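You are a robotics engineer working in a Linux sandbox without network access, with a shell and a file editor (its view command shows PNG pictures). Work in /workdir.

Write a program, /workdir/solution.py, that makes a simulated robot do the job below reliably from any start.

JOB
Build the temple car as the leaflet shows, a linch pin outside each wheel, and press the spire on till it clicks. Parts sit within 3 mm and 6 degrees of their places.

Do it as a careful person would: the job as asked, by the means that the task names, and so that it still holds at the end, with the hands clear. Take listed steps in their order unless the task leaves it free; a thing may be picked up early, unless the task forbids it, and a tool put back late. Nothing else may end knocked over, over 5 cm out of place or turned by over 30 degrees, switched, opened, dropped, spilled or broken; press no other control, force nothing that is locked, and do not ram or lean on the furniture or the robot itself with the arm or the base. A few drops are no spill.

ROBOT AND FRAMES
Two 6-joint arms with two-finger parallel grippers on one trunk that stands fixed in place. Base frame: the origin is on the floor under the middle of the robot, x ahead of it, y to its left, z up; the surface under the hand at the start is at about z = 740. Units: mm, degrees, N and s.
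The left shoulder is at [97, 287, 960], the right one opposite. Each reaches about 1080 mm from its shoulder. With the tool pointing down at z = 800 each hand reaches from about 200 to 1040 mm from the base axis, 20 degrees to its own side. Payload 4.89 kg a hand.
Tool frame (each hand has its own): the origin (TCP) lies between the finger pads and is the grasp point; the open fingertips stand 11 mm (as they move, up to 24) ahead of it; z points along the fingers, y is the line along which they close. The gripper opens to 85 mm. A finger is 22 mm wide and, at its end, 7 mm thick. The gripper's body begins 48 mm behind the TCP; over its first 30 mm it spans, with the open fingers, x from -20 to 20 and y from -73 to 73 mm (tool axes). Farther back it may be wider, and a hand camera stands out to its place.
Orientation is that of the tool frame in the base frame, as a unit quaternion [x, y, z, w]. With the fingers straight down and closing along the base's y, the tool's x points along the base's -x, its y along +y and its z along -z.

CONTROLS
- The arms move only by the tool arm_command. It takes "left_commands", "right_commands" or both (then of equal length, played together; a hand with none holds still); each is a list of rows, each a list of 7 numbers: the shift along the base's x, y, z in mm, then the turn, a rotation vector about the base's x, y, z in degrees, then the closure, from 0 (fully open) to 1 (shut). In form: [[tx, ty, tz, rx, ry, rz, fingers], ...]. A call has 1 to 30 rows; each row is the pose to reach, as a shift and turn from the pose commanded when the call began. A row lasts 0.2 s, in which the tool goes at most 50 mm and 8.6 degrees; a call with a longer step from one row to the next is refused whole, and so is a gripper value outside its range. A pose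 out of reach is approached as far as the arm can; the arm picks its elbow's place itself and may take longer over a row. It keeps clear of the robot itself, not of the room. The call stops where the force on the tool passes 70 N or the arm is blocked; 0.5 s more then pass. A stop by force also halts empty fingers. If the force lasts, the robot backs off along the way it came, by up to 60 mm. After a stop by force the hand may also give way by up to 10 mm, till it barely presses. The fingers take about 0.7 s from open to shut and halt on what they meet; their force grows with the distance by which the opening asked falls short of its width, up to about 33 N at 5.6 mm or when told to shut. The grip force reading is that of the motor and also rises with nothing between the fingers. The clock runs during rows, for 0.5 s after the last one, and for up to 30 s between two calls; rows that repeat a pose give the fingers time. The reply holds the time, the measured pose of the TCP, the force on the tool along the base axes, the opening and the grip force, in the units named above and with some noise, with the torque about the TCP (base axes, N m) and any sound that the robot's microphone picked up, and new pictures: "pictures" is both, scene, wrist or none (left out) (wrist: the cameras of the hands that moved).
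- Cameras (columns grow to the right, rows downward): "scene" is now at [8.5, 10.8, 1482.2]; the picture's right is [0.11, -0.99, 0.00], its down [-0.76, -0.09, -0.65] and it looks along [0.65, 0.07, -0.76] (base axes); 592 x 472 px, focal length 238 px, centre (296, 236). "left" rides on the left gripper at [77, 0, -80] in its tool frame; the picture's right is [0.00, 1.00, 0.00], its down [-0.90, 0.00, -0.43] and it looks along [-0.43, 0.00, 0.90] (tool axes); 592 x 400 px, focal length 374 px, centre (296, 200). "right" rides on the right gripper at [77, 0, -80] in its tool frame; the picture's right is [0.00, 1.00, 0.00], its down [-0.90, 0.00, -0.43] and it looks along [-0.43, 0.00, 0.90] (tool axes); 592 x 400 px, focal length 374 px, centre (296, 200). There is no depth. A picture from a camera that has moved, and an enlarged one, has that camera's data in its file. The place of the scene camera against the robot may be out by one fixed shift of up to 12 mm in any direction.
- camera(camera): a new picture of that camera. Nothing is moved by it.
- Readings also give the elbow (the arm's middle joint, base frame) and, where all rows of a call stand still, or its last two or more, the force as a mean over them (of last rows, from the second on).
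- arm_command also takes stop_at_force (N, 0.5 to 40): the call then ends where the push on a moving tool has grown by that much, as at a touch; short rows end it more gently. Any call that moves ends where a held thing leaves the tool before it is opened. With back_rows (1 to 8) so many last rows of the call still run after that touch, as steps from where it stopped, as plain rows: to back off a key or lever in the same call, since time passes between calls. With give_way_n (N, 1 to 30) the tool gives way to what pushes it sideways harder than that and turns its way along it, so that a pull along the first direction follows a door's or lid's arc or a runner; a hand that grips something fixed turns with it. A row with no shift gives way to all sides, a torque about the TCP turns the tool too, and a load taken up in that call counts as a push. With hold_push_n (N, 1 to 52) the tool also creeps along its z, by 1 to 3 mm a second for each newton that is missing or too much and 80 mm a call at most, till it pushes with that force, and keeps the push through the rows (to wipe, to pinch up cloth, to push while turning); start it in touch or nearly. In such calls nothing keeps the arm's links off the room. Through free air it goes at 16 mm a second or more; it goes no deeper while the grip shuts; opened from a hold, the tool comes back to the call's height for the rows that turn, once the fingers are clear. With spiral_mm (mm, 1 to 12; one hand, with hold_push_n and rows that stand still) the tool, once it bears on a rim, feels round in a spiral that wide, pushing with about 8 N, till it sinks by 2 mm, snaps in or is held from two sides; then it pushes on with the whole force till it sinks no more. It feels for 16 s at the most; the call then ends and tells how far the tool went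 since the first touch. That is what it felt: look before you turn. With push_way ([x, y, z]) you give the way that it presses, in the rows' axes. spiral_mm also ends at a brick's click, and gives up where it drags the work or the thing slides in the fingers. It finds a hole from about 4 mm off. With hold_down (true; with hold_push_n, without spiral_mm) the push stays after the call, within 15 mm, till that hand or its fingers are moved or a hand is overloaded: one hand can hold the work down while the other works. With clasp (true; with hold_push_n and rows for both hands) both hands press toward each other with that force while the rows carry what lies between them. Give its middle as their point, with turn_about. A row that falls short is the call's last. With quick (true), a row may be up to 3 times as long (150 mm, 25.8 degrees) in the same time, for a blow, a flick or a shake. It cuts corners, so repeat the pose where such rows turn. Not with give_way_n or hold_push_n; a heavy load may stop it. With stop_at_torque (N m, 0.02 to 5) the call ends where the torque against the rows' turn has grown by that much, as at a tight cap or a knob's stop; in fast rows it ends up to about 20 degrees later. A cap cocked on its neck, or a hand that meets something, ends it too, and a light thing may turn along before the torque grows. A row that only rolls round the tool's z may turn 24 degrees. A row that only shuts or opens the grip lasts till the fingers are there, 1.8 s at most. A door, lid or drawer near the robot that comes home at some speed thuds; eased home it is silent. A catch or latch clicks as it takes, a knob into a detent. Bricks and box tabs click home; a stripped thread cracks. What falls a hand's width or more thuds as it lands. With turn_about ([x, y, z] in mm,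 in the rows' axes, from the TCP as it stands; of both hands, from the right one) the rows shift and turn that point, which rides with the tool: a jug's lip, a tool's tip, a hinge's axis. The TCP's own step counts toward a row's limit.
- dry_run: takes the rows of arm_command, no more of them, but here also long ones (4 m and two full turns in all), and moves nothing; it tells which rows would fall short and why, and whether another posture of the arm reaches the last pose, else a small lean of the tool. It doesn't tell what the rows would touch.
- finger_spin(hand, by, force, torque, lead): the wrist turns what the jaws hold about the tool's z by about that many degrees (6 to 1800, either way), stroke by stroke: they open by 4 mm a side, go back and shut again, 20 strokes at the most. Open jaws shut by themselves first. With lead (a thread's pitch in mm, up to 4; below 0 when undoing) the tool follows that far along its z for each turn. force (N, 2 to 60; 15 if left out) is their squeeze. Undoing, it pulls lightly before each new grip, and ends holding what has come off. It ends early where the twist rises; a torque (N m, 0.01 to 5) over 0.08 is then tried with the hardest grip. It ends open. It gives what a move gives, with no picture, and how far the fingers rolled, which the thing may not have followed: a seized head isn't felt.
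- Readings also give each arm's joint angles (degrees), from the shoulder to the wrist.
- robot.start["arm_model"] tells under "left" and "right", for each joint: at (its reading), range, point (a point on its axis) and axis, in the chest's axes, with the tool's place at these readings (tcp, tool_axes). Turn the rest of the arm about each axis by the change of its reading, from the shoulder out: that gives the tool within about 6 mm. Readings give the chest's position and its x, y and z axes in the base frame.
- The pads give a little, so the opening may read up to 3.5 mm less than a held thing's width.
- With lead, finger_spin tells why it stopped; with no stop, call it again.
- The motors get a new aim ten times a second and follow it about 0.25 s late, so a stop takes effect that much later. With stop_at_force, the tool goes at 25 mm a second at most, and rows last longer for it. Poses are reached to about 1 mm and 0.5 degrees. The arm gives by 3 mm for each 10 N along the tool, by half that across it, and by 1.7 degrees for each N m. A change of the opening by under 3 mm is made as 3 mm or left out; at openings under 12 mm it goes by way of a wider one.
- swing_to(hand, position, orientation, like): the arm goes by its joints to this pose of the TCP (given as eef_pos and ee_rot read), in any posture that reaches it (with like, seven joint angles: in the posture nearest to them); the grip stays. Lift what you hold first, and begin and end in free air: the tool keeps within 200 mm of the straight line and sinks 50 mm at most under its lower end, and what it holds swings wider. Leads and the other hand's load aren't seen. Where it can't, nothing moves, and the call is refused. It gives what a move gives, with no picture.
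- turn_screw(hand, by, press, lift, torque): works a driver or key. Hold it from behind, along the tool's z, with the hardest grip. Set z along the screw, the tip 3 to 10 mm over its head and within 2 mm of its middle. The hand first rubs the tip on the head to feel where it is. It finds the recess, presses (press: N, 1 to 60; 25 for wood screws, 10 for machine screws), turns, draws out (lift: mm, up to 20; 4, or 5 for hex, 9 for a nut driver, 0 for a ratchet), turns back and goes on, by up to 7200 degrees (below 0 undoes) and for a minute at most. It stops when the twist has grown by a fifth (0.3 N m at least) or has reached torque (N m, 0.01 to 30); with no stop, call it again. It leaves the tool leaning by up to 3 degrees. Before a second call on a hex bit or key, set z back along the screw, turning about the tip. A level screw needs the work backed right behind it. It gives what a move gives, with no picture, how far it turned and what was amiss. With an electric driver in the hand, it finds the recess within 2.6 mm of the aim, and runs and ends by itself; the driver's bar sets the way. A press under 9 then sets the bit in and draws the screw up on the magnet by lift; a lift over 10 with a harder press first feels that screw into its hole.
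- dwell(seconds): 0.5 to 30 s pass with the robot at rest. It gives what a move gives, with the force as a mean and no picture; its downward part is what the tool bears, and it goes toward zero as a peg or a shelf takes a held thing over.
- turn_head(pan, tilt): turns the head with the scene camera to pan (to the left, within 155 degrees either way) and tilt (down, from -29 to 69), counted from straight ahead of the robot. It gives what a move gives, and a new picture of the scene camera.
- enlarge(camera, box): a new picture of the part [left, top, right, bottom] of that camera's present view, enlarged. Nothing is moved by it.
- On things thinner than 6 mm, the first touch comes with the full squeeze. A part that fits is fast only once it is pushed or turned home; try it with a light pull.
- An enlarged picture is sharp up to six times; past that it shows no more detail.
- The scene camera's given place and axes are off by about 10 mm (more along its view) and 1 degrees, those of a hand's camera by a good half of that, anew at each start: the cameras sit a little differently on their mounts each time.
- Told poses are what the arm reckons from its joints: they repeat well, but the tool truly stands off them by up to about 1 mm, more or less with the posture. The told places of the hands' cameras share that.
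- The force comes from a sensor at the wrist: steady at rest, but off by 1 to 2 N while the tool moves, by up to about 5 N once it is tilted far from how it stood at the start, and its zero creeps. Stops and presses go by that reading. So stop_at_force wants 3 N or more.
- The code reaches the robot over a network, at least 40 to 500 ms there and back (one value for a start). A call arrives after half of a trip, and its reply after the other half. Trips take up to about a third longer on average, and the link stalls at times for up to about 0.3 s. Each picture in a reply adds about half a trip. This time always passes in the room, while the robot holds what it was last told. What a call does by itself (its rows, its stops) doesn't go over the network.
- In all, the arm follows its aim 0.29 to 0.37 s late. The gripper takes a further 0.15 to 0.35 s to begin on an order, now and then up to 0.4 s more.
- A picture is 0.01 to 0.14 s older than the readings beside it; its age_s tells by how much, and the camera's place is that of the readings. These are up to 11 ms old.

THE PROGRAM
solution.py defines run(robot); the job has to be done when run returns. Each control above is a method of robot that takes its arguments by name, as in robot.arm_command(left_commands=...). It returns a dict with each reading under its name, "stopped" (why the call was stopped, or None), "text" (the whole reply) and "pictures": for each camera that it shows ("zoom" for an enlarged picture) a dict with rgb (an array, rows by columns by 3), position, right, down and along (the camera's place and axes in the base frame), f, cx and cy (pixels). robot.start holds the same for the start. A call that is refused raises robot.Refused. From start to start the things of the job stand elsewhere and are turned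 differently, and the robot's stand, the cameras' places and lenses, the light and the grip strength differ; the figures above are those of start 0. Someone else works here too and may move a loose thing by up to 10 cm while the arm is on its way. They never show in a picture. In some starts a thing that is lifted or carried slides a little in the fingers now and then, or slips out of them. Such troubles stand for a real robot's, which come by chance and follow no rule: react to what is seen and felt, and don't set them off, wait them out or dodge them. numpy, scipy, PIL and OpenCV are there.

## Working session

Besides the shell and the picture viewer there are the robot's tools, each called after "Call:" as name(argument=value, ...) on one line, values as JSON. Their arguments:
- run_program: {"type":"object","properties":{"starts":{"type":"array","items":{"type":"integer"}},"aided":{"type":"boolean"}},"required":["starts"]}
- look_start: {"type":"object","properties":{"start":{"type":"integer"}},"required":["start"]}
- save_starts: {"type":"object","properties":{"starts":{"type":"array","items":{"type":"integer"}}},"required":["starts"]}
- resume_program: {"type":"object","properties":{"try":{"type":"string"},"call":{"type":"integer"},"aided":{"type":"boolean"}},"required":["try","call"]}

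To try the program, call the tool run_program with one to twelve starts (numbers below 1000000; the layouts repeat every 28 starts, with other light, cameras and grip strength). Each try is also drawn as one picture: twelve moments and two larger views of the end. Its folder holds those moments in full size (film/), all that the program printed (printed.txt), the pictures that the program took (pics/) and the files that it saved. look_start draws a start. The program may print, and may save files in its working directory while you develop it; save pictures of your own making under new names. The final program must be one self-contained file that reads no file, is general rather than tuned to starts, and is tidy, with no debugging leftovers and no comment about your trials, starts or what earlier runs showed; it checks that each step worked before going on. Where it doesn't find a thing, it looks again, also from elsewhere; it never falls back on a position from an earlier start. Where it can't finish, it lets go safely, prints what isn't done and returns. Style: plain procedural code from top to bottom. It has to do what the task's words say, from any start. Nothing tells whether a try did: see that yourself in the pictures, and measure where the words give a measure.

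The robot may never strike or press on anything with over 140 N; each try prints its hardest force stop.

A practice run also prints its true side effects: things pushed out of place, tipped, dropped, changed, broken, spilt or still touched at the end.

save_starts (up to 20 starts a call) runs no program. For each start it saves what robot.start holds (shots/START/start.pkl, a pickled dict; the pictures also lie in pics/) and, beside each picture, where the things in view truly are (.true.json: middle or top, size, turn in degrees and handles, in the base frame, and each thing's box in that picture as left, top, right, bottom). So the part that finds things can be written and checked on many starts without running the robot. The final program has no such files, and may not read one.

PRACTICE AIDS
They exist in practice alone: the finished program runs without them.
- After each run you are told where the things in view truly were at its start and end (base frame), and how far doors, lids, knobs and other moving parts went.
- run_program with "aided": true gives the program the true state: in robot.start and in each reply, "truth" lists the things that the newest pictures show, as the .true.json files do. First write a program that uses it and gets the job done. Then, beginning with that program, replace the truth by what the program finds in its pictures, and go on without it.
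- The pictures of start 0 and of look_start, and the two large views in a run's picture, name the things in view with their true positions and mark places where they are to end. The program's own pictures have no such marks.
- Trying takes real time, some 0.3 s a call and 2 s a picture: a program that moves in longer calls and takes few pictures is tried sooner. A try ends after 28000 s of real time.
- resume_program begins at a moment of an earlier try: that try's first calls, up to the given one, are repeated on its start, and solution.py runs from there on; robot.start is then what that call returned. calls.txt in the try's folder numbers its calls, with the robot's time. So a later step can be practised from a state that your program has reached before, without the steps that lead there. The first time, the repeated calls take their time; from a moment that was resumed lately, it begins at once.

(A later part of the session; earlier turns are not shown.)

```bash
cd /workdir/dev/src; cat 00_head.py 05_trace.py 10_geometry.py 20_parts.py
```

```text
"""Builds the toy temple car of the leaflet: wheels, linch pins, urn, pillars, canopy, roof tiers, spire."""

from itertools import product
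from types import SimpleNamespace

import cv2
import numpy as np
from scipy import ndimage
from scipy.optimize import least_squares
from scipy.spatial import cKDTree
from scipy.spatial.transform import Rotation

X, Y, Z = np.eye(3)
RED, GREEN, GOLD, WOOD, CREAM, DARK, PLAIN, HOLE = range(8)


class Bag(SimpleNamespace):
    """A record that equals only itself."""
    __eq__ = object.__eq__
    __ne__ = object.__ne__
    __hash__ = object.__hash__

import traceback
def TRACE(*a): pass
def KEEP(*a, **k): pass
# ---------------------------------------------------------------- poses

def unit(v):
    v = np.asarray(v, float)
    return v / np.linalg.norm(v)


def pose(R=None, p=(0, 0, 0)):
    T = np.eye(4)
    if R is not None:
        T[:3, :3] = R
    T[:3, 3] = p
    return T


def shift(x, y=None, z=None):
    return pose(None, x if y is None else (x, y, z))


def turn(axis, degrees):
    x, y, z = {'x': X, 'y': Y, 'z': Z}[axis] if isinstance(axis, str) else unit(axis)
    K = np.array([[0, -z, y], [z, 0, -x], [-y, x, 0]])
    a = np.radians(degrees)
    return pose(np.eye(3) + np.sin(a) * K + (1 - np.cos(a)) * K @ K)


def inverse(T):
    return pose(T[:3, :3].T, -T[:3, :3].T @ T[:3, 3])


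def apply(T, points):
    return np.asarray(points, float) @ T[:3, :3].T + T[:3, 3]


def about(point, T):
    """The turn T, made about a point."""
    return shift(point) @ T @ shift(-np.asarray(point))


def rotation_vector(R):
    return Rotation.from_matrix(R[:3, :3]).as_rotvec()


def rotation(vector):
    return pose(Rotation.from_rotvec(vector).as_matrix())


def angle(a, b):
    return np.degrees(np.arccos(np.clip(unit(a) @ unit(b), -1, 1)))


def swing(a, b):
    """The shortest turn that takes direction a to direction b."""
    axis = np.cross(a, b)
    if np.linalg.norm(axis) < 1e-9:
        axis = np.cross(a, X if abs(unit(a)[0]) < 0.9 else Y)
    return turn(axis, angle(a, b))


def heading(v):
    return np.degrees(np.arctan2(v[1], v[0]))


def wrap(degrees):
    return (degrees + 180) % 360 - 180


def downward(yaw, lean=0, roll=0):
    """Fingers down, the camera's side facing yaw; a lean above 0 raises the camera."""
    return turn('z', yaw) @ turn('x', 180) @ turn('y', lean) @ turn('x', roll)


# ---------------------------------------------------------------- solids

def lathe(*rows, place=None):
    """A turned solid from rows (radius, height, colour up to the next row)."""
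    return Bag(T=np.eye(4) if place is None else place, line=np.array([r[:2] for r in rows], float),
               colours=np.array([r[2] for r in rows[:-1]]))


def block(x, y, z, colour):
    return np.array([x[0], y[0], z[0], x[1], y[1], z[1], colour], float)


def spot(centre, radius, colour):
    """The mouth of an upright hole."""
    return np.array([*centre, radius, colour], float)


def solid(lathes=(), blocks=(), spots=()):
    shape = Bag(lathes=list(lathes), blocks=np.array(blocks).reshape(-1, 7),
                spots=np.array(spots).reshape(-1, 5))
    shape.skin = skin_points(shape, 2.5)
    shape.centre = (shape.skin.min(0) + shape.skin.max(0)) / 2
    shape.radius = np.linalg.norm(shape.skin - shape.centre, axis=1).max() + 0.5
    shape.creases = crease_points(shape)
    return shape


def ring(radius, z, spacing):
    a = np.linspace(0, 2 * np.pi, max(8, int(2 * np.pi * radius / spacing)), endpoint=False)
    return (np.c_[radius * np.cos(a), radius * np.sin(a), np.full(len(a), z)],
            np.c_[-np.sin(a), np.cos(a), np.zeros(len(a))])


def skin_points(shape, spacing):
    points = []
    for body in shape.lathes:
        for a, b in zip(body.line[:-1], body.line[1:]):
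            for s in np.linspace(0, 1, int(np.linalg.norm(b - a) / spacing) + 1, endpoint=False):
                points.append(apply(body.T, ring(*(a + s * (b - a)), spacing)[0]))
        points.append(apply(body.T, ring(*body.line[-1], spacing)[0]))
    for b in shape.blocks:
        step = max(spacing, np.max(b[3:6] - b[:3]) / 80)
        ticks = [np.linspace(b[k], b[k + 3], int((b[k + 3] - b[k]) / step) + 2) for k in range(3)]
        for k in range(3):
            face = [t[[0, -1]] if j == k else t for j, t in enumerate(ticks)]
            points.append(np.stack(np.meshgrid(*face), -1).reshape(-1, 3))
    return np.concatenate(points)


def crease_points(shape):
    """Points and tangents along all edges that stay in place as the view changes."""
    points, tangents = [], []
    for body in shape.lathes:
        for radius, z in body.line:
            if radius > 1:
                p, t = ring(radius, z, 1.0 + radius / 25)
                points.append(apply(body.T, p))
                tangents.append(t @ body.T[:3, :3].T)
    for b in shape.blocks:
        for k in range(3):
            length = b[k + 3] - b[k]
            along = np.arange(b[k] + 1.5, b[k + 3] - 1, 2 + length / 80)
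            for i in (0, 3):
                for j in (0, 3):
                    p = np.zeros((len(along), 3))
                    p[:, k], p[:, (k + 1) % 3], p[:, (k + 2) % 3] = along, b[(k + 1) % 3 + i], b[(k + 2) % 3 + j]
                    points.append(p)
                    tangents.append(np.tile(np.eye(3)[k], (len(p), 1)))
    for x, y, z, radius, _ in shape.spots:
        p, t = ring(radius, z, 1.2)
        eye = np.array([x, y, z + 1e4])
        rays = p + (x, y, 0) - eye
        rays /= np.linalg.norm(rays, axis=1, keepdims=True)
        points.append(eye + cast(shape, np.eye(4), eye, rays)[0][:, None] * rays)
        tangents.append(t)
    return np.concatenate(points), np.concatenate(tangents)


def outline_points(shape, eye):
    """Edge points and tangents: the creases, and the flanks of round faces as seen from the eye."""
    points, tangents = [shape.creases[0]], [shape.creases[1]]
    for body in shape.lathes:
        e = apply(inverse(body.T), eye)
        far, bearing = np.hypot(e[0], e[1]) + 1e-9, np.arctan2(e[1], e[0])
        for (r0, z0), (r1, z1) in zip(body.line[:-1], body.line[1:]):
            if abs(z1 - z0) < 0.3:
                continue
            cosine = (r0 - (r1 - r0) / (z1 - z0) * (z0 - e[2])) / far
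            if abs(cosine) >= 1:
                continue
            count = max(1, round(np.hypot(r1 - r0, z1 - z0) / 1.2))
            s = (np.arange(count)[:, None] + 0.5) / count
            for a in (bearing + np.arccos(cosine), bearing - np.arccos(cosine)):
                p0 = np.array([r0 * np.cos(a), r0 * np.sin(a), z0])
                p1 = np.array([r1 * np.cos(a), r1 * np.sin(a), z1])
                points.append(apply(body.T, p0 + s * (p1 - p0)))
                tangents.append(np.tile(body.T[:3, :3] @ unit(p1 - p0), (count, 1)))
    return np.concatenate(points), np.concatenate(tangents)


def cast_lathe(body, eye, rays):
    to_local = inverse(body.T)
    o, d = apply(to_local, eye), rays @ to_local[:3, :3].T
    start = -(d @ o)
    o = o + start[:, None] * d
    (r0, z0), (r1, z1) = body.line[:-1].T, body.line[1:].T
    z1 = np.where(np.abs(z1 - z0) < 1e-3, z0 + 1e-3, z1)
    slope = (r1 - r0) / (z1 - z0)
    a, b = r0 + slope * (o[:, 2:] - z0), slope * d[:, 2:]
    A = (d[:, :2] ** 2).sum(1)[:, None] - b * b
    B = (o[:, :2] * d[:, :2]).sum(1)[:, None] - a * b
    C = (o[:, :2] ** 2).sum(1)[:, None] - a * a
    best = np.full(a.shape, np.inf)
    with np.errstate(invalid='ignore', divide='ignore'):
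        root = np.sqrt(B * B - A * C)
        for t in ((-B - root) / A, (-B + root) / A):
            z = o[:, 2:] + t * d[:, 2:]
            best = np.where(((z - z0) * (z - z1) <= 0) & (t < best), t, best)
    return best.min(1) + start, body.colours[best.argmin(1)]


def cast_blocks(blocks, eye, rays):
    d = np.where(np.abs(rays) < 1e-9, 1e-9, rays)[:, None]
    t0, t1 = (blocks[:, :3] - eye) / d, (blocks[:, 3:6] - eye) / d
    enter, leave = np.minimum(t0, t1).max(2), np.maximum(t0, t1).min(2)
    t = np.where((enter <= leave) & (enter > 0), enter, np.inf)
    return t.min(1), blocks[t.argmin(1), 6].astype(int)


def cast(shape, T, eye, rays):
    """Distance to the shape at pose T along each unit ray, and the colour that the ray meets."""
    eye, rays = apply(inverse(T), eye), rays @ T[:3, :3]
    depth, colour = np.full(len(rays), np.inf), np.full(len(rays), PLAIN)
    to_centre = shape.centre - eye
    along = rays @ to_centre
    near = np.flatnonzero((to_centre @ to_centre - along ** 2 < shape.radius ** 2) & (along > -shape.radius))
    if not len(near):
        return depth, colour
    hits = [cast_lathe(body, eye, rays[near]) for body in shape.lathes]
    if len(shape.blocks):
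        hits.append(cast_blocks(shape.blocks, eye, rays[near]))
    for t, c in hits:
        first = (t < depth[near]) & (t > 0)
        depth[near[first]], colour[near[first]] = t[first], c[first]
    met = np.flatnonzero(np.isfinite(depth))
    p = eye + depth[met, None] * rays[met]
    for x, y, z, radius, c in shape.spots:
        colour[met[(np.hypot(p[:, 0] - x, p[:, 1] - y) < radius) & (np.abs(p[:, 2] - z) < 0.9)]] = c
    return depth, colour


def cast_all(things, eye, rays):
    depth, colour = np.full(len(rays), np.inf), np.full(len(rays), PLAIN)
    for thing in things:
        t, c = cast(thing.shape, thing.T, eye, rays)
        first = t < depth
        depth[first], colour[first] = t[first], c[first]
    return depth, colour
# ---------------------------------------------------------------- the kit, in mm, each part standing on z = 0

DECK = 78.0
SIDE = 45.0
AXLE_HEIGHT, AXLE_OFFSET, AXLE_END, PIN_PLACE = 32.3, 46.0, 88.0, 75.6
POST = 31.0
PEG = 10.0
DRUM, TIER, MAST = 26.0, 24.0, 110.3
LEAFLET_LEAN = 31.0
CORNERS = [(1, 1), (1, -1), (-1, 1), (-1, -1)]


def tier_shape(rim, band, collar, colour):
    return solid([lathe((5.8, 0, colour), (rim, 0, CREAM), (rim, 3, CREAM), (band, 4.6, colour),
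                        (collar, 13.4, colour), (collar, 17.2, CREAM), (collar, 20.3, colour),
                        (collar, TIER, colour), (5.8, TIER, HOLE), (5.8, 0, HOLE))])


def kit_shapes():
    axle = [(0, -AXLE_END, WOOD), (5, -AXLE_END, WOOD), (7, 2.5 - AXLE_END, WOOD),
            (7, AXLE_END - 2.5, WOOD), (5, AXLE_END, WOOD), (0, AXLE_END, WOOD)]
    wide = (-SIDE, SIDE)
    return {
        'body': solid(
            [lathe(*axle, place=shift(0, s * AXLE_OFFSET, AXLE_HEIGHT) @ turn('y', 90)) for s in (1, -1)],
            [block(wide, (-81, 81), (66, DECK), RED), block(wide, (-74, 74), (54.5, 66), GOLD),
             block(wide, (-67, 67), (42.5, 54.5), GREEN), block(wide, (-60, 60), (18, 42.5), DARK),
             block((-40, 40), (-55, 55), (0, 18), DARK)],
            [spot((a * POST, b * POST, DECK), 5, HOLE) for a, b in CORNERS] + [spot((0, 0, DECK), 12.5, HOLE)]
            + [spot((a * PIN_PLACE, b * AXLE_OFFSET, AXLE_HEIGHT + 6.7), 3, HOLE) for a, b in CORNERS]),
        'wheel': solid([lathe(
            (7.6, -10, CREAM), (9, -11, GOLD), (11, -10, GOLD), (11, -6, GREEN), (16, -6, GOLD), (23, -6, RED),
            (28, -6, RED), (29, -5, RED), (29, 5, RED), (28, 6, RED), (23, 6, GOLD), (16, 6, GREEN),
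            (11, 6, GOLD), (11, 10, GOLD), (9, 11, CREAM), (7.6, 10, HOLE), (7.6, -10, HOLE))]),
        'pin': solid([lathe((0, 0, WOOD), (1.2, 0, WOOD), (2.4, 3, WOOD), (2.4, 19, GREEN), (5, 19, GREEN),
                            (6, 20, GREEN), (6, 32, GREEN), (4, 35, GREEN), (0, 35, GREEN))]),
        'urn': solid([lathe((0, 0, GOLD), (9.5, 0, GOLD), (11.7, 2, GOLD), (11.7, 12, GOLD), (10, 13, GOLD), (13.5, 17, GOLD),
                            (16, 24, GOLD), (14, 31, GOLD), (7, 36, GOLD), (11, 39, GOLD), (6, 41, GOLD),
                            (7, 44, GOLD), (1, 51, GOLD), (0, 51, GOLD))]),
        'pillar': solid([lathe(
            (0, 0, CREAM), (3, 0, CREAM), (4.5, 2, CREAM), (4.5, 10, GOLD), (8, 10, GOLD), (8, 16, GOLD),
            (6, 18.5, GOLD), (7.8, 22.3, GREEN), (6.2, 26.5, GREEN), (6.6, 38.2, GOLD), (7.8, 41.2, RED),
            (7.8, 49.2, GOLD), (6.6, 52.2, GREEN), (6.2, 63.5, GREEN), (7.8, 67.7, GOLD), (6, 71.5, GOLD),
            (8, 74, GOLD), (8, 80, RED), (4.5, 80, CREAM), (4.5, 88, CREAM), (3, 90, CREAM), (0, 90, CREAM))]),
        'canopy': solid(
            [lathe((25, 10, RED), (25, DRUM, RED), (5, DRUM, WOOD), (5, MAST - 3, WOOD), (3, MAST, WOOD),
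                   (0, MAST, WOOD))],
            [block((-47, 47), (-47, 47), (0, 10), GOLD)],
            [spot((a * POST, b * POST, 10), 5.6, HOLE) for a, b in CORNERS]),
        'green tier': tier_shape(46, 42, 26, GREEN),
        'red tier': tier_shape(37, 33.5, 20, RED),
        'yellow tier': tier_shape(28, 25, 14, GOLD),
        'spire': solid([lathe((0, 12, HOLE), (5.2, 12, HOLE), (5.2, 2, GOLD), (7, 0, GOLD), (11, 0, GOLD),
                              (11, 14, GOLD), (8, 14, GOLD), (12, 19, GOLD), (11.5, 24, GOLD), (4, 29, GOLD),
                              (7, 32, GOLD), (3, 35.7, GOLD), (0.5, 46, GOLD), (0, 46, GOLD))]),
        'pillar rack': solid([], [block((-45, 45), (-13, 13), (0, 12), WOOD)]),
        'pin rack': solid([], [block((-38, 38), (-12, 12), (0, 21), WOOD)],
                          [spot((s * 25.5, 0, 21), 3, HOLE) for s in (1, -1)]),
        'wheel rack': solid([], [block((-21, 21), (7, 13), (0, 8), WOOD), block((-21, 21), (-13, -7), (0, 8), WOOD),
                                 block((20, 26), (-7, 7), (0, 5), WOOD), block((-26, -20), (-7, 7), (0, 5), WOOD)]),
        'leaflet': solid([], [block((0, 2), (-215, 215), (0, 305), CREAM)]),
    }


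SHAPES = kit_shapes()

RACKS = ('pillar rack', 'pin rack', 'wheel rack')

# How each thing can rest on the table: the tilt of its z, and the range of turns in which it looks different.
RESTS = {'body': [(0, 180)], 'wheel': [(90, 180), (0, 0)], 'pin': [(90, 360)], 'urn': [(0, 0), (80.5, 360)],
         'pillar': [(0, 0), (90, 360)], 'canopy': [(0, 90)], 'green tier': [(0, 0)], 'red tier': [(0, 0)],
         'yellow tier': [(0, 0)], 'spire': [(85, 360), (0, 0)],
         'pillar rack': [(0, 180)], 'pin rack': [(0, 180)], 'wheel rack': [(0, 180)]}

# How things may also lie after a fall.
UPSETS = {'pin': [(180, 0)], 'canopy': [(113.5, 360)], 'green tier': [(180, 0)], 'red tier': [(180, 0)],
          'yellow tier': [(180, 0)]}


def grip(use, way, height, width, depth, offset=0):
    """A way to hold a part: at a height on its z, the fingertips `depth` past that place."""
    axes = {'top': turn('x', 180), 'bottom': np.eye(4), 'side': turn('y', -90), 'other side': turn('y', 90),
            'ends': turn('y', 90) @ turn('z', 90), 'other ends': turn('y', 90) @ turn('z', -90)}[way]
    return Bag(use=use, frame=shift(0, 0, height) @ axes @ shift(offset, 0, 0), width=width, depth=depth)


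def side_grips(use, heights, width, depth):
    return [grip(use, way, height, width, depth) for height in heights for way in ('side', 'other side')]


def end_grips(length, depth):
    return [grip('spare', way, length / 2, length, depth, offset)
            for offset in (0, 7, -7) for way in ('ends', 'other ends')]


# The first grip is the one for mounting; 'give' grips leave room for it; 'spare' ones only move the part.
GRIPS = {
    'wheel': [grip('mount', 'side', 0, 57.5, 8, 6.5), grip('give', 'top', 0, 57.5, 7),
              *side_grips('spare', (0, 10), 57.5, 5), grip('spare', 'ends', 0, 12, -13)],
    'pin': [grip('mount', 'top', 29, 12, 5.5, 4), *side_grips('give', (5,), 4.8, 6),
            *side_grips('spare', (33, 39), 12, 6), *side_grips('spare', (-2, -5), 4.8, 6), *end_grips(35, 6),
            grip('spare', 'bottom', 7, 4.8, 6)],
    'urn': [grip('mount', 'top', 24, 31.5, 7), *side_grips('give', (-1,), 23.4, 8),
            *side_grips('spare', (24, 31), 31.5, 8)],
    'pillar': [grip('mount', 'top', 73, 15.8, 8), *side_grips('give', (33, 16), 15.8, 7),
               *side_grips('spare', (57, 74), 15.8, 7)],
    'canopy': [grip('mount', 'top', 82, 10, 12), *side_grips('spare', (55,), 10, 9)],
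    'green tier': [grip('mount', 'top', 20, 52, 5)],
    'red tier': [grip('mount', 'top', 20, 40, 5)],
    'yellow tier': [grip('mount', 'top', 20, 28, 5)],
    'spire': [grip('mount', 'top', 21, 24, 5), *side_grips('give', (0,), 22, 8), *side_grips('spare', (-6,), 22, 8),
              *side_grips('spare', (22, 29), 24, 8), *end_grips(46, 8)],
}


def leaflet_steps():
    """The places on the body in the leaflet's order; each part goes in against its own z, for `stroke` mm."""
    roof = DECK + 70
    places = [('wheel', shift(a * 56.5, b * AXLE_OFFSET, AXLE_HEIGHT) @ turn('y', 90 * a), 42.5) for a, b in CORNERS]
    places += [('pin', shift(a * PIN_PLACE, b * AXLE_OFFSET, AXLE_HEIGHT - 12), 19) for a, b in CORNERS]
    places += [('urn', shift(0, 0, DECK - 12), 12)]
    places += [('pillar', shift(a * POST, b * POST, DECK - PEG), PEG) for a, b in CORNERS]
    places += [('canopy', shift(0, 0, roof), PEG)]
    places += [(name, shift(0, 0, roof + DRUM + k * TIER), MAST - DRUM - k * TIER)
               for k, name in enumerate(('green tier', 'red tier', 'yellow tier', 'spire'))]
    return [Bag(name=name, seat=seat, stroke=stroke, part=None, seen=False, felt=False) for name, seat, stroke in places]
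```

```bash
cd /workdir/dev/src; cat 30_vision.py 40_arms.py
```

```text
# ---------------------------------------------------------------- pictures

def make_view(picture, fix, balance):
    """A picture with its camera pose, corrected by the calibration `fix`."""
    told = pose(np.array([picture['right'], picture['down'], picture['along']], float).T, picture['position'])
    u, _, vt = np.linalg.svd(told[:3, :3])
    told[:3, :3] = u @ vt
    return Bag(rgb=np.asarray(picture['rgb']), told=told, T=told @ fix, balance=balance, colours=None, fingers=[],
               f=float(picture['f']), c=np.array([picture['cx'], picture['cy']], float))


def project(view, points):
    p = (np.asarray(points, float) - view.T[:3, 3]) @ view.T[:3, :3]
    return view.c + view.f * p[..., :2] / np.maximum(p[..., 2:], 1.0)


def rays_of(view, pixels):
    d = np.concatenate([(pixels - view.c) / view.f, np.ones((len(pixels), 1))], 1) @ view.T[:3, :3].T
    return d / np.linalg.norm(d, axis=1, keepdims=True)


def on_level(view, pixels, z):
    d = rays_of(view, np.atleast_2d(np.asarray(pixels, float)))
    return view.T[:3, 3] + d * (z - view.T[2, 3]) / d[:, 2:]


def inside(view, pixels, margin=0):
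    height, width = view.rgb.shape[:2]
    return ((pixels >= margin) & (pixels <= (width - margin, height - margin))).all(-1)


def sample(image, pixels):
    q = (pixels - 0.5).astype(np.float32)
    return cv2.remap(image, q[..., 0], q[..., 1], cv2.INTER_LINEAR, borderMode=cv2.BORDER_REPLICATE)


def ramp(x, a, b):
    return np.clip((x - a) / (b - a), 0, 1)


def grey_balance(rgb):
    """Channel gains that make the table top, the commonest pale colour, a neutral grey."""
    p = rgb[::4, ::4].reshape(-1, 3).astype(np.float32) + 1
    p = p[(p.min(1) > 50) & (p.max(1) < 235) & (p.min(1) > 0.72 * p.max(1))]
    if len(p) < 200:
        return np.ones(3, np.float32)
    return 1 / np.median(p / p.mean(1, keepdims=True), axis=0)


def colours_of(view):
    """For each colour class a map of how well each pixel fits it, from 0 to 1."""
    if view.colours is None:
        view.smooth = cv2.GaussianBlur(view.rgb.astype(np.float32) * (view.balance / 255), (0, 0), 0.7)
        hue, saturation, value = cv2.split(cv2.cvtColor(view.smooth, cv2.COLOR_RGB2HSV))
        hue = np.where(hue > 270, hue - 360, hue)
        s = saturation * value / (value + 0.07)
        warm = ramp(hue, 12, 22) * ramp(hue, 70, 55)
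        plain = ramp(s, 0.22, 0.1)
        pale = value[(plain > 0.9) & (value > 0.2)]
        grey = view.grey = np.median(pale) if len(pale) > 500 else 0.5
        bright = ramp(value / grey, 1.05, 1.35)
        maps = np.zeros((8,) + hue.shape, np.float32)
        maps[RED] = ramp(hue, -40, -25) * ramp(hue, 22, 12) * ramp(s, 0.16, 0.36)
        maps[GREEN] = ramp(hue, 65, 90) * ramp(hue, 190, 170) * ramp(s, 0.12, 0.3)
        maps[GOLD] = warm * ramp(s, 0.38, 0.58)
        maps[WOOD] = warm * ramp(s, 0.1, 0.24) * ramp(s, 0.72, 0.55)
        maps[CREAM] = np.maximum(warm * ramp(s, 0.07, 0.16), bright) * ramp(s, 0.5, 0.33)
        maps[DARK] = ramp(value / grey, 0.6, 0.3)
        maps[PLAIN] = plain
        view.colours, view.glare = maps, ramp(value / grey, 1.25, 1.6) * plain
    return view.colours


# ---------------------------------------------------------------- fitting a shape to the edges in pictures

def visible_edges(view, thing, others):
    """Edge points of a thing that show in the view, with the colours to expect on both sides."""
    eye = view.T[:3, 3]
    points, tangents = outline_points(thing.shape, apply(inverse(thing.T), eye))
    world = apply(thing.T, points)
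    pixels = project(view, world)
    along = project(view, world + 0.1 * tangents @ thing.T[:3, :3].T) - pixels
    length = np.linalg.norm(along, axis=1)
    far = np.linalg.norm(world - eye, axis=1)
    keep = inside(view, pixels, 4) & (length > 0.015 * view.f / far)
    points, pixels, far = points[keep], pixels[keep], far[keep]
    normals = along[keep][:, ::-1] * (1, -1) / length[keep, None]

    def sides(things, offset):
        both = np.concatenate([pixels - offset[:, None] * normals, pixels + offset[:, None] * normals])
        depth, colour = cast_all(things, eye, rays_of(view, both))
        return depth.reshape(2, -1) - far, colour.reshape(2, -1)

    depth, colour = sides([thing], 0.02 * view.f / far)
    keep = (np.abs(depth.min(0)) < 1.8) & (colour[0] != colour[1])
    points, pixels, normals, far, own = points[keep], pixels[keep], normals[keep], far[keep], colour[:, keep]
    owned = np.abs(depth[:, keep]) < 1.8
    depth, colour = sides([thing] + list(others) + view.fingers, np.maximum(1.5, 0.4 * view.f / far))
    keep = (depth.min(0) > -5) & (colour[0] != colour[1]) & ((colour == own) | ~owned).all(0)
    keep &= (colour.min(0) != GREEN) | (colour.max(0) != DARK)
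    return Bag(points=points[keep], normals=normals[keep], colour=colour[:, keep], owned=owned[:, keep])


def match_edges(view, edges, T, reach):
    """Looks along each edge's normal, up to `reach` mm, for the expected change of colour."""
    world = apply(T, edges.points)
    pixels = project(view, world)
    scale = view.f / np.linalg.norm(world.mean(0) - view.T[:3, 3])
    step = max(0.7, reach * scale / 16)
    half, flank = int(np.ceil(max(reach * scale, 2.5) / step)), int(np.clip(0.9 * scale / step, 3, 6))
    offsets = np.arange(-half - 2 * flank, half + 2 * flank + 1) * step
    line = pixels[:, None] + offsets[None, :, None] * edges.normals[:, None]
    aside = edges.normals[:, None, ::-1] * (1, -1)
    maps = colours_of(view)
    rgb = sum(sample(view.smooth, line + k * aside) for k in (-1, 0, 1)) / 3
    fits = np.stack([sample(m, line) for m in maps])
    rows = np.arange(len(pixels))
    value = rgb.max(2)
    fits[HOLE] = ramp(value / (value.max(1, keepdims=True) + 1e-3), 0.95, 0.6)
    fits[GREEN] = np.maximum(fits[GREEN], 0.7 * ramp(value / view.grey, 0.2, 0.1))
    own = [fits[edges.colour[k], rows] * edges.owned[k][:, None] for k in (0, 1)]
    total = np.pad(np.cumsum(own[1] - own[0], 1), ((0, 0), (1, 0)))
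    middle = np.arange(2 * flank, 2 * flank + 2 * half + 1)
    score = (total[:, middle + flank + 1] - total[:, middle + 1] - total[:, middle] + total[:, middle - flank]) / flank
    score /= np.maximum(1, edges.owned.sum(0) * 0.7)[:, None]
    best = middle[(score * np.exp(-0.35 * (offsets[middle] / offsets[middle[-1]]) ** 2)).argmax(1)]
    strength = score[rows, best - middle[0]]
    window = rgb[rows[:, None], best[:, None] + np.arange(-flank - 1, flank + 2)]
    contrast = window[:, -2:].mean(1) - window[:, :2].mean(1)
    rise = np.maximum(((window[:, 2:] - window[:, :-2]) * contrast[:, None]).sum(2), 0)
    rise = np.maximum(rise - 0.4 * rise.max(1, keepdims=True), 0) + 1e-9
    found = offsets[best] + step * (rise * np.arange(-flank, flank + 1)).sum(1) / rise.sum(1)
    target = pixels + found[:, None] * edges.normals
    weight = ramp(strength, 0.2, 0.55) * ramp(np.linalg.norm(contrast, axis=1), 0.03, 0.1) * inside(view, target, 2)
    return target, weight


def edge_terms(view, edges, T, target, pivot):
    """Distances (mm) of the edges from their matches, and their change with a small shift and turn."""
    world = apply(T, edges.points)
    local = apply(inverse(view.T), world)
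    error = ((project(view, world) - target) * edges.normals).sum(1) * local[:, 2] / view.f
    push = np.c_[edges.normals, -(edges.normals * local[:, :2]).sum(1) / local[:, 2]] @ view.T[:3, :3].T
    return error, np.c_[push, np.cross(world - pivot, push)]


def stiffness(shifts, turns, axes=np.eye(3)):
    """Prior weights for a pose that is known to within these mm and degrees along the given axes."""
    K = np.zeros((6, 6))
    K[:3, :3] = axes @ np.diag(np.asarray(shifts, float) ** -2) @ axes.T
    K[3:, 3:] = axes @ np.diag(np.radians(turns) ** -2.0) @ axes.T
    return K


def robust(error, weight, reach):
    return weight * np.maximum(1 - (error / max(0.7, reach)) ** 2, 0) ** 2 / max(0.4, 0.4 * reach) ** 2


def fit(thing, views, prior, others=(), reaches=(6, 3, 1.5, 0.8)):
    """The pose near thing.T that fits the views best, with the share of its edges found there."""
    trial = Bag(shape=thing.shape, T=thing.T.copy(), share=0.0, count=0, certainty=np.zeros((6, 6)))
    home = apply(thing.T, thing.shape.centre)
    for reach in reaches:
        seen = [(view, visible_edges(view, trial, others)) for view in views]
        seen = [(view, edges) for view, edges in seen if len(edges.points) > 5]
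        if not seen:
            trial.share, trial.count = 0.0, 0
            break
        for _ in range(2):
            matches = [match_edges(view, edges, trial.T, reach) for view, edges in seen]
            weight = np.concatenate([w for _, w in matches])
            for _ in range(4):
                pivot = apply(trial.T, thing.shape.centre)
                terms = [edge_terms(v, e, trial.T, m[0], pivot) for (v, e), m in zip(seen, matches)]
                error, J = (np.concatenate(t) for t in zip(*terms))
                w = robust(error, weight, reach * 1.2)
                away = np.r_[pivot - home, rotation_vector(trial.T @ inverse(thing.T))]
                trial.certainty = J.T @ (J * w[:, None])
                d = -np.linalg.solve(trial.certainty + prior, J.T @ (w * error) + prior @ away)
                trial.T = shift(d[:3]) @ about(pivot, rotation(d[3:])) @ trial.T
        grain = np.concatenate([np.full(len(e.points), np.linalg.norm(home - v.T[:3, 3]) / v.f) for v, e in seen])
        trial.share, trial.count = float(np.mean((weight > 0.3) & (np.abs(error) < 0.5 + grain))), len(error)
    return trial


def solve_mount(views, fits, T, doubt):
    """The camera correction and the body's level pose, its height within `doubt`, that reconcile single views."""
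    centre = SHAPES['body'].centre
    posture = np.diag([0.35 ** 2] * 3 + [np.radians(0.08) ** 2] * 3)
    seen = [inverse(view.T) @ found.T for view, found in zip(views, fits)]
    weights = [np.linalg.cholesky(np.linalg.inv(np.linalg.inv(found.certainty + 1e-3 * np.eye(6)) + posture)).T
               for found in fits]

    def unpack(x):
        return shift(x[:3]) @ rotation(x[3:6]), shift(x[6:9]) @ about(T[:3, 3], turn('z', x[9])) @ T

    def errors(x):
        fix, body = unpack(x)
        out = [x[:3] / 6, x[3:6] / np.radians(0.8), x[8:9] / doubt]
        for view, M, W in zip(views, seen, weights):
            there = view.told @ fix @ M
            out.append(W @ np.r_[apply(there, centre) - apply(body, centre), rotation_vector(there @ inverse(body))])
        return np.concatenate(out)

    return unpack(least_squares(errors, np.zeros(10), loss='soft_l1', f_scale=2, x_scale='jac').x)
# ---------------------------------------------------------------- the arms' reach and the room that they take

HANDS = ('left', 'right')
SHOULDER = np.array([60.0, 420.0, 960.0])
UPPER_ARM, FOREARM, WRIST_OFFSET, WRIST_LINK, TOOL_LENGTH = 425.0, 392.2, 133.5, 100.0, 242.0
JOINT_LOW = np.array([-120, -70, 14, -20, 25, -171])
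JOINT_HIGH = np.array([120, 100, 155, 205, 155, 171])
MIRROR = np.diag([1.0, -1.0, 1.0, 1.0])
REACH, FULL_OPENING = 1080.0, 85.2
CAMERA = shift(77, 0, -80) @ turn('y', -25.46) @ turn('z', 90)


def other(hand):
    return 'right' if hand == 'left' else 'left'


def side(hand):
    return 1 if hand == 'left' else -1


def shoulder(hand):
    return SHOULDER * (1, side(hand), 1)


def solve_arm(hand, T):
    """Joint angles and the points from elbow to wrist for a tool pose, or None out of reach."""
    if hand == 'right':
        T = MIRROR @ T @ MIRROR
    x, z = T[:3, 0], T[:3, 2]
    wrist = T[:3, 3] - TOOL_LENGTH * z - SHOULDER
    radius = np.hypot(wrist[0], wrist[1])
    if radius < 2 * WRIST_OFFSET:
        return None
    bearing = np.arctan2(wrist[1], wrist[0]) + np.arcsin(WRIST_OFFSET / radius)
    out, across = np.array([np.cos(bearing), np.sin(bearing), 0]), np.array([-np.sin(bearing), np.cos(bearing), 0])
    if abs(z @ across) > 0.99:
        return None
    link = unit(np.array([-z[2] * across[1], z[2] * across[0], z[0] * across[1] - z[1] * across[0]]))
    knee = wrist - WRIST_LINK * link
    far, high = knee @ out, knee[2]
    cosine = (far ** 2 + high ** 2 - UPPER_ARM ** 2 - FOREARM ** 2) / (2 * UPPER_ARM * FOREARM)
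    if abs(cosine) > 1.1:
        return None
    bend = np.arccos(np.clip(cosine, -1, 1))
    lift = np.arctan2(far, high) - np.arctan2(FOREARM * np.sin(bend), UPPER_ARM + FOREARM * cosine)
    joints = np.degrees([-bearing, lift, bend, lift + bend + np.pi / 2 - np.arctan2(link @ out, link[2]),
                         np.pi / 2 + np.arcsin(z @ across), np.arctan2(-link @ T[:3, 1], -link @ x)])
    elbow = UPPER_ARM * (np.sin(lift) * out + np.cos(lift) * Z)
    points = SHOULDER + np.array([elbow, knee + WRIST_OFFSET * across, knee, wrist, wrist + 70 * z])
    return Bag(joints=joints, points=points * (1, side(hand), 1))


def reaches(hand, T, spare=0):
    arm = solve_arm(hand, T)
    return arm is not None and (arm.joints > JOINT_LOW + spare).all() and (arm.joints < JOINT_HIGH - spare).all()


def tool_axes(hand, joints):
    """The tool's orientation at these joint angles."""
    q = joints
    T = turn('z', -q[0]) @ turn('y', q[1] + q[2] - q[3]) @ turn('x', q[4] - 90) @ turn('z', q[5]) @ downward(180)
    return (T if hand == 'left' else MIRROR @ T @ MIRROR)[:3, :3]


def fingertip(width):
    """How far the fingertips stand ahead of the TCP at an opening."""
    return float(np.interp(width, [0, 12, 30, 42, 57, 72, 85], [24, 24.4, 23.7, 22.3, 19.6, 15.7, 11.2]))


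def finger_blocks(width, opening=None):
    """The fingers in tool axes, over their whole stroke from `width` to `opening`."""
    inner, outer = width / 2, (opening or width) / 2
    front, back = fingertip(width), fingertip(opening or width)
    blocks = []
    for s in (1, -1):
        blocks += [block((-11, 11), sorted((s * inner, s * (outer + 7))), (back - 38, front), DARK),
                   block((-8, 8), sorted((s * (inner + 6), s * (outer + 13.5))), (back - 45, front - 6), DARK),
                   block((-14.5, 14.5), sorted((s * inner, s * (outer + 14))), (back - 59, front - 38), DARK),
                   block((-13, 13), sorted((s * inner, s * (outer + 33))), (back - 59, front - 44), DARK)]
    return np.array(blocks)


def hand_blocks(width, opening=None):
    linkage = 67 + (opening or width) / 9
    return np.r_[finger_blocks(width, opening), [
        block((-20, 20), (-linkage, linkage), (-100, -48), DARK),
        block((-20, 20), (6, linkage), (-48, fingertip(width) - 58), DARK),
        block((-20, 20), (-linkage, -6), (-48, fingertip(width) - 58), DARK),
        block((-39, 39), (-39, 39), (-200, -98), DARK),
        block((-58, -30), (-20, 20), (-126, -83), DARK),
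        block((38, 100), (-19, 19), (-130, -81), DARK)]]


def block_corners(blocks):
    return blocks[:, [[i, j, k] for i in (0, 3) for j in (1, 4) for k in (2, 5)]].reshape(-1, 3)


def block_gaps(blocks, points):
    """How far each point is from the blocks, up to 40 mm; all in the same axes."""
    gaps = np.full(len(points), 40.0)
    near = ((points > blocks[:, :3].min(0) - 40) & (points < blocks[:, 3:6].max(0) + 40)).all(1)
    p = points[near][:, None]
    d = np.maximum(np.maximum(blocks[:, :3] - p, p - blocks[:, 3:6]), 0)
    gaps[near] = np.minimum(40, np.sqrt(np.einsum('ijk,ijk->ij', d, d).min(1)))
    return gaps


def block_gap(blocks, points):
    return float(block_gaps(blocks, points).min(initial=40))


def swept(blocks, way):
    """The room that blocks take while they move along a way."""
    return blocks + np.r_[np.minimum(way, 0), np.maximum(way, 0), 0]


def arm_gap(hand, T, points):
    """The least distance of forearm and wrist from the table and from points."""
    arm = solve_arm(hand, T)
    if arm is None:
        return -100.0
    gap = arm.points[:, 2].min() - S.table.z
    points = points[points[:, 2] > arm.points[:, 2].min() - 110]
    for a, b in zip(arm.points[:-1], arm.points[1:]):
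        if len(points):
            s = np.clip((points - a) @ (b - a) / ((b - a) @ (b - a)), 0, 1)
            gap = min(gap, np.linalg.norm(points - a - s[:, None] * (b - a), axis=1).min())
    return gap - 62


def cloud(things, near=None, within=330):
    """Surface points of the things, as far as they lie near a place."""
    points = np.concatenate([apply(t.T, t.shape.skin) for t in things] + [np.zeros((0, 3))])
    return points if near is None else points[np.linalg.norm(points - near, axis=1) < within]


def hand_cloud(hand, T, width):
    """Points on a hand and its wrist, as an obstacle for the other one."""
    points = apply(T, skin_points(Bag(lathes=[], blocks=hand_blocks(width)), 4))
    joints = solve_arm(hand, T).points
    ball = np.array([(i, j, k) for i in (-1, 0, 1) for j in (-1, 0, 1) for k in (-1, 0, 1) if i or j or k], float)
    ball *= 45 / np.linalg.norm(ball, axis=1, keepdims=True)
    along = np.concatenate([np.linspace(a, b, 8) for a, b in zip(joints[:-1], joints[1:])])
    return np.r_[points, (along[:, None] + ball).reshape(-1, 3)]


def thinned(points, cell=7.0):
    keys = np.floor(points / cell).astype(np.int64) @ np.array([1, 1 << 12, 1 << 24])
    return points[np.unique(keys, return_index=True)[1]]
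```

```bash
cd /workdir/dev/src; cat 50_motion.py 90_job.py
```

```text
# ---------------------------------------------------------------- moving

S = Bag()


class Trouble(Exception):
    """A step did not go as planned."""


def note(reply):
    S.readings.update(reply)
    heard = str(reply.get('heard', ''))
    S.clicked = 'pop' not in heard and (S.clicked or 'snap' in heard or 'click' in heard)
    return reply


def tool(hand):
    return pose(Rotation.from_quat(S.readings[hand + '_ee_rot']).as_matrix(), S.readings[hand + '_eef_pos'])


def width_of(hand):
    return S.readings[hand + '_grip_width']


def force_on(hand):
    return np.array(S.readings[hand + '_ft_force'], float)


def between(A, B, share):
    T = rotation(share * rotation_vector(B @ inverse(A))) @ A
    T[:3, 3] = A[:3, 3] + share * (B[:3, 3] - A[:3, 3])
    return T


def distance(A, B):
    return float(np.linalg.norm(A[:3, 3] - B[:3, 3]))


def turned(A, B):
    return float(np.degrees(np.linalg.norm(rotation_vector(B @ inverse(A)))))


def straight(A, B, step=44):
    count = int(np.ceil(max(distance(A, B) / step, turned(A, B) / min(7.5, step), 1e-6)))
    return [between(A, B, (k + 1) / count) for k in range(count)]


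def by_joints(hand, A, B, step=44):
    """A straight way for the TCP, on which the wrist turns the way round that its joints allow."""
    a, b = solve_arm(hand, A), solve_arm(hand, B)
    if a is None or b is None:
        return straight(A, B, step)

    def at(share):
        return pose(tool_axes(hand, a.joints + share * (b.joints - a.joints)),
                    A[:3, 3] + share * (B[:3, 3] - A[:3, 3]))

    rate = 8 * max(turned(at(k / 8), at((k + 1) / 8)) for k in range(8))
    count = int(np.ceil(max(distance(A, B), rate * 5.9, 1e-6) / step))
    return [at((k + 1) / count) for k in range(count)]


def play(ways, settle=2, **options):
    """Plays a list of tool poses for each given hand, in as many calls as that takes."""
    length = max(len(way) for way in ways.values()) + settle
    ways = {hand: way + way[-1:] * (length - len(way)) for hand, way in ways.items()}
    done = 0
    while done < length:
        end = done + 1
        while end < min(length, done + 30) and all(turned(S.aim[h], way[end]) < 160 for h, way in ways.items()):
            end += 1
        commands = {hand + '_commands': [
            [*map(float, T[:3, 3] - S.aim[hand][:3, 3]),
             *map(float, np.degrees(rotation_vector(T @ inverse(S.aim[hand])))), max(0.0, 1 - S.opening[hand] / FULL_OPENING)]
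            for T in way[done:end]] for hand, way in ways.items()}
        reply = note(S.robot.arm_command(**commands, **options))
        for hand, way in ways.items():
            trust = 1.0 if reply['stopped'] or distance(way[end - 1], tool(hand)) > 4 else 0.4 * (end == length)
            S.aim[hand] = between(way[end - 1], tool(hand), trust)
        for hand in HANDS:
            if S.held[hand]:
                S.held[hand].T = tool(hand) @ S.held[hand].hold
        if reply['stopped']:
            break
        done = end
    return reply


def follow(ways, settle=2):
    """Plays ways through free air, where nothing should stop the hands."""
    stopped = play(ways, settle)['stopped']
    if stopped:
        raise Trouble(stopped)


def glide(hand, T, step=20, settle=2):
    follow({hand: straight(S.aim[hand], T, step)}, settle)


def feel(hand, stops, force, step=5):
    """Goes straight from stop to stop unless it meets something. Tells whether it did."""
    way = [T for A, B in zip([S.aim[hand]] + stops, stops) for T in straight(A, B, step)]
    return bool(play({hand: way}, 1, stop_at_force=force)['stopped'])


def set_fingers(hand, opening):
    S.opening[hand] = float(np.clip(opening, 0, FULL_OPENING))
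    play({hand: [S.aim[hand]]}, 1)


def surroundings(hand, without=()):
    """Points on all that this hand has to keep clear of."""
    things = [t for t in S.things if t is not S.held[hand] and t not in without]
    return np.r_[cloud(things), hand_cloud(other(hand), tool(other(hand)), width_of(other(hand)))]


def load_blocks(hold, shape):
    """The room that a held thing takes, in tool axes, as slices across the fingers."""
    points = apply(hold, shape.skin)
    cuts = np.linspace(points[:, 1].min(), points[:, 1].max(), 8)
    slices = [points[(points[:, 1] > a - 1.3) & (points[:, 1] < b + 1.3)] for a, b in zip(cuts[:-1], cuts[1:])]
    return np.array([[*p.min(0), *p.max(0), DARK] for p in slices if len(p)])


def room(hand, T, blocks, points):
    """How far the hand, with these blocks, and its arm stay from the points and the table."""
    return min(block_gap(blocks, apply(inverse(T), points)), arm_gap(hand, T, points) + 10,
               apply(T, block_corners(blocks))[:, 2].min() - S.table.z + 4)


def blocks_of(hand):
    held = S.held[hand]
    if held:
        return np.r_[hand_blocks(width_of(hand)), load_blocks(held.hold, held.shape)]
    return hand_blocks(*sorted((width_of(hand), S.opening[hand])))


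def raised(hand, T, z):
    """The pose straight above T at this height, or as high as the arm reaches."""
    poses = (shift(0, 0, rise) @ T for rise in np.arange(z - T[2, 3], 0, -10))
    return next((P for P in poses if reaches(hand, P, -2)), T)


def route(hand, goal):
    """The lowest clear way to a pose: straight, or up, across and down. It is slow where room is short."""
    start, blocks, points = S.aim[hand], blocks_of(hand), thinned(surroundings(hand), 5)
    ends = []
    for T in (start, goal):
        gaps = [room(hand, shift(0, 0, up) @ T, blocks, points) for up in (0, 10, 20, 40)]
        gap = min(gaps) if min(gaps) > 1.2 else gaps[0]
        ends.append((T, min(0.6 * gap, gap - 1)))

    def leg(A, B):
        way, owed, before = [], 0, A
        for T in by_joints(hand, A, B, 10.9):
            gap = room(hand, T, blocks, points) if reaches(hand, T, -4) else -100
            if gap < min(24, *(least + np.hypot(*(T - end)[:2, 3]) / 3 for end, least in ends)):
                return None
            care = 1 if gap > 25 else 2 if gap > 10 else 4
            owed += care
            if owed > 4:
                way.append(before)
                owed = care
            before = T
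        return way + [B]

    way = leg(start, goal)
    if way:
        return way
    heights = np.arange(min(start[2, 3], goal[2, 3]) + 25, S.table.z + 480, 25)
    for (back, ahead), z, pull in product(((0, 0), (70, 0), (0, 70), (140, 70)), heights, (0, 60, 140)):
        first, last = start @ shift(0, 0, -back), goal @ shift(0, 0, -ahead)
        A, B = (raised(hand, T, z) for T in (first, last))
        C, D = (raised(hand, shift(pull * unit((shoulder(hand) - T[:3, 3]) * (1, 1, 0))) @ T, z) for T in (A, B))
        stops, way = [start, first, A, C, D, B, last, goal], []
        for P, Q in zip(stops[:-1], stops[1:]):
            steps = leg(P, Q) if distance(P, Q) + turned(P, Q) > 0.5 else []
            if steps is None:
                break
            way += steps + steps[-1:]
        else:
            return way[:-1]
    raise Trouble('no clear way for the %s hand' % hand)


def rest_pose(hand):
    return shift(430, side(hand) * 560, S.table.z + 270) @ downward(180)


def travel(hand, goal, opening=None, alone=True):
    """Takes a hand through free air to a pose; the other one first gets out of the way."""
    if alone and distance(S.aim[other(hand)], rest_pose(other(hand))) > 10:
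        travel(other(hand), rest_pose(other(hand)), alone=False)
    if opening is not None:
        S.opening[hand] = float(min(opening, FULL_OPENING))
    follow({hand: route(hand, goal)})
# ---------------------------------------------------------------- the job

def recover():
    """After a trouble: writes off what has left the fingers, backs off, sets down the rest, and checks the car."""
    if S.held['left'] and S.held['left'] is S.held['right']:
        S.held['left' if holds('right') else 'right'] = None
    for slot in S.slots:
        if slot.part and slot.part.state == 'held':
            slot.part = None
    for hand in HANDS:
        thing = S.held[hand]
        if thing and not holds(hand):
            S.held[hand] = None
            lose(thing)
    for hand in sorted(HANDS, key=lambda h: S.held[h] is not None):
        if not S.held[hand]:
            S.opening[hand] = max(S.opening[hand], opening_for(width_of(hand), 0))
        if room(hand, S.aim[hand], blocks_of(hand), surroundings(hand)) < 25:
            back = S.aim[hand] @ shift(0, 0, -50)
            feel(hand, [back if reaches(hand, back, -4) else shift(0, 0, 40) @ S.aim[hand]], 12)
    for hand in HANDS:
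        if S.held[hand]:
            put_down(hand)
    if all(S.calibrated.values()):
        sight_body(min(HANDS, key=lambda hand: distance(S.aim[hand], S.body.T)))


def get_ready():
    """Finds the body, calibrates both cameras on it, lists the parts and makes room."""
    if not S.body:
        rest_both()
        find_body()
        S.body = named('body')[0]
        S.body.state = 'base'
    first = nearer_hand(middle(S.body))
    for hand in (first, other(first)):
        if not S.calibrated[hand]:
            calibrate(hand)
    if not S.surveys:
        survey()
    prepare_site()
    S.ready = True


def next_step():
    """Does the next thing that the leaflet asks for. Tells whether the job is done."""
    count = next((k for k, slot in enumerate(S.slots) if not slot.part), len(S.slots))
    name = S.slots[count].name if count < len(S.slots) else None
    TRACE('== step', name)
    if S.lost:
        search_near(S.lost.pop())
    elif not S.ready:
        get_ready()
    elif name is None and not S.clicked:
        press_spire()
    elif name in ('pin', 'canopy', None) and name not in S.inspected:
        inspect([slot for slot in S.slots[:count] if name or slot.name not in ('urn', 'pillar')])
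        S.inspected.add(name)
    elif name is None:
        return True
    else:
        fetch(name)
        for hand in HANDS:
            if S.held[hand]:
                mount(hand)
    return False


def stand_clear():
    """Lets go of whatever is still held, as low as it can, and takes both hands out of the way."""
    for step in (recover, recover, let_go_anywhere, rest_both):
        try:
            step()
        except (Trouble, S.robot.Refused, ValueError) as trouble:
            print('While standing clear:', trouble)


def let_go_anywhere():
    for hand in HANDS:
        if S.held[hand]:
            drop = apply(S.held[hand].T, S.held[hand].shape.skin)[:, 2].min() - S.table.z
            feel(hand, [shift(0, 0, -drop) @ S.aim[hand]], 4)
            let_go(hand, 'loose')


def report():
    missing = ['%s not mounted' % slot.name for slot in S.slots if not slot.part]
    missing += ['%s put in but not seen there' % slot.name for slot in S.slots if slot.part and not slot.seen]
    missing += ['%s not sitting right' % slot.name for slot in S.slots if slot.part and not sits_well(slot)]
    missing += ['spire not clicked'] * (not S.clicked)
    print('Not done: ' + '; '.join(missing) if missing else 'The temple car is built and its spire has clicked.')


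def run(robot):
    begin(robot)
    most, idle, setbacks, troubled = 0, 0, 0, False
    while idle < 30 and setbacks < 9:
        try:
            if troubled:
                recover()
            troubled = False
            if next_step():
                break
        except (Trouble, robot.Refused, ValueError) as trouble:
            TRACE('TROUBLE', trouble, '' if isinstance(trouble, Trouble) else traceback.format_exc())
            print('Setback:', trouble)
            setbacks, troubled = setbacks + 1, True
        idle += 1
        if sum(slot.part is not None for slot in S.slots) > most:
            most, idle, setbacks = most + 1, 0, 0
    if troubled or any(S.held.values()):
        stand_clear()
    else:
        rest_both()
    report()
```

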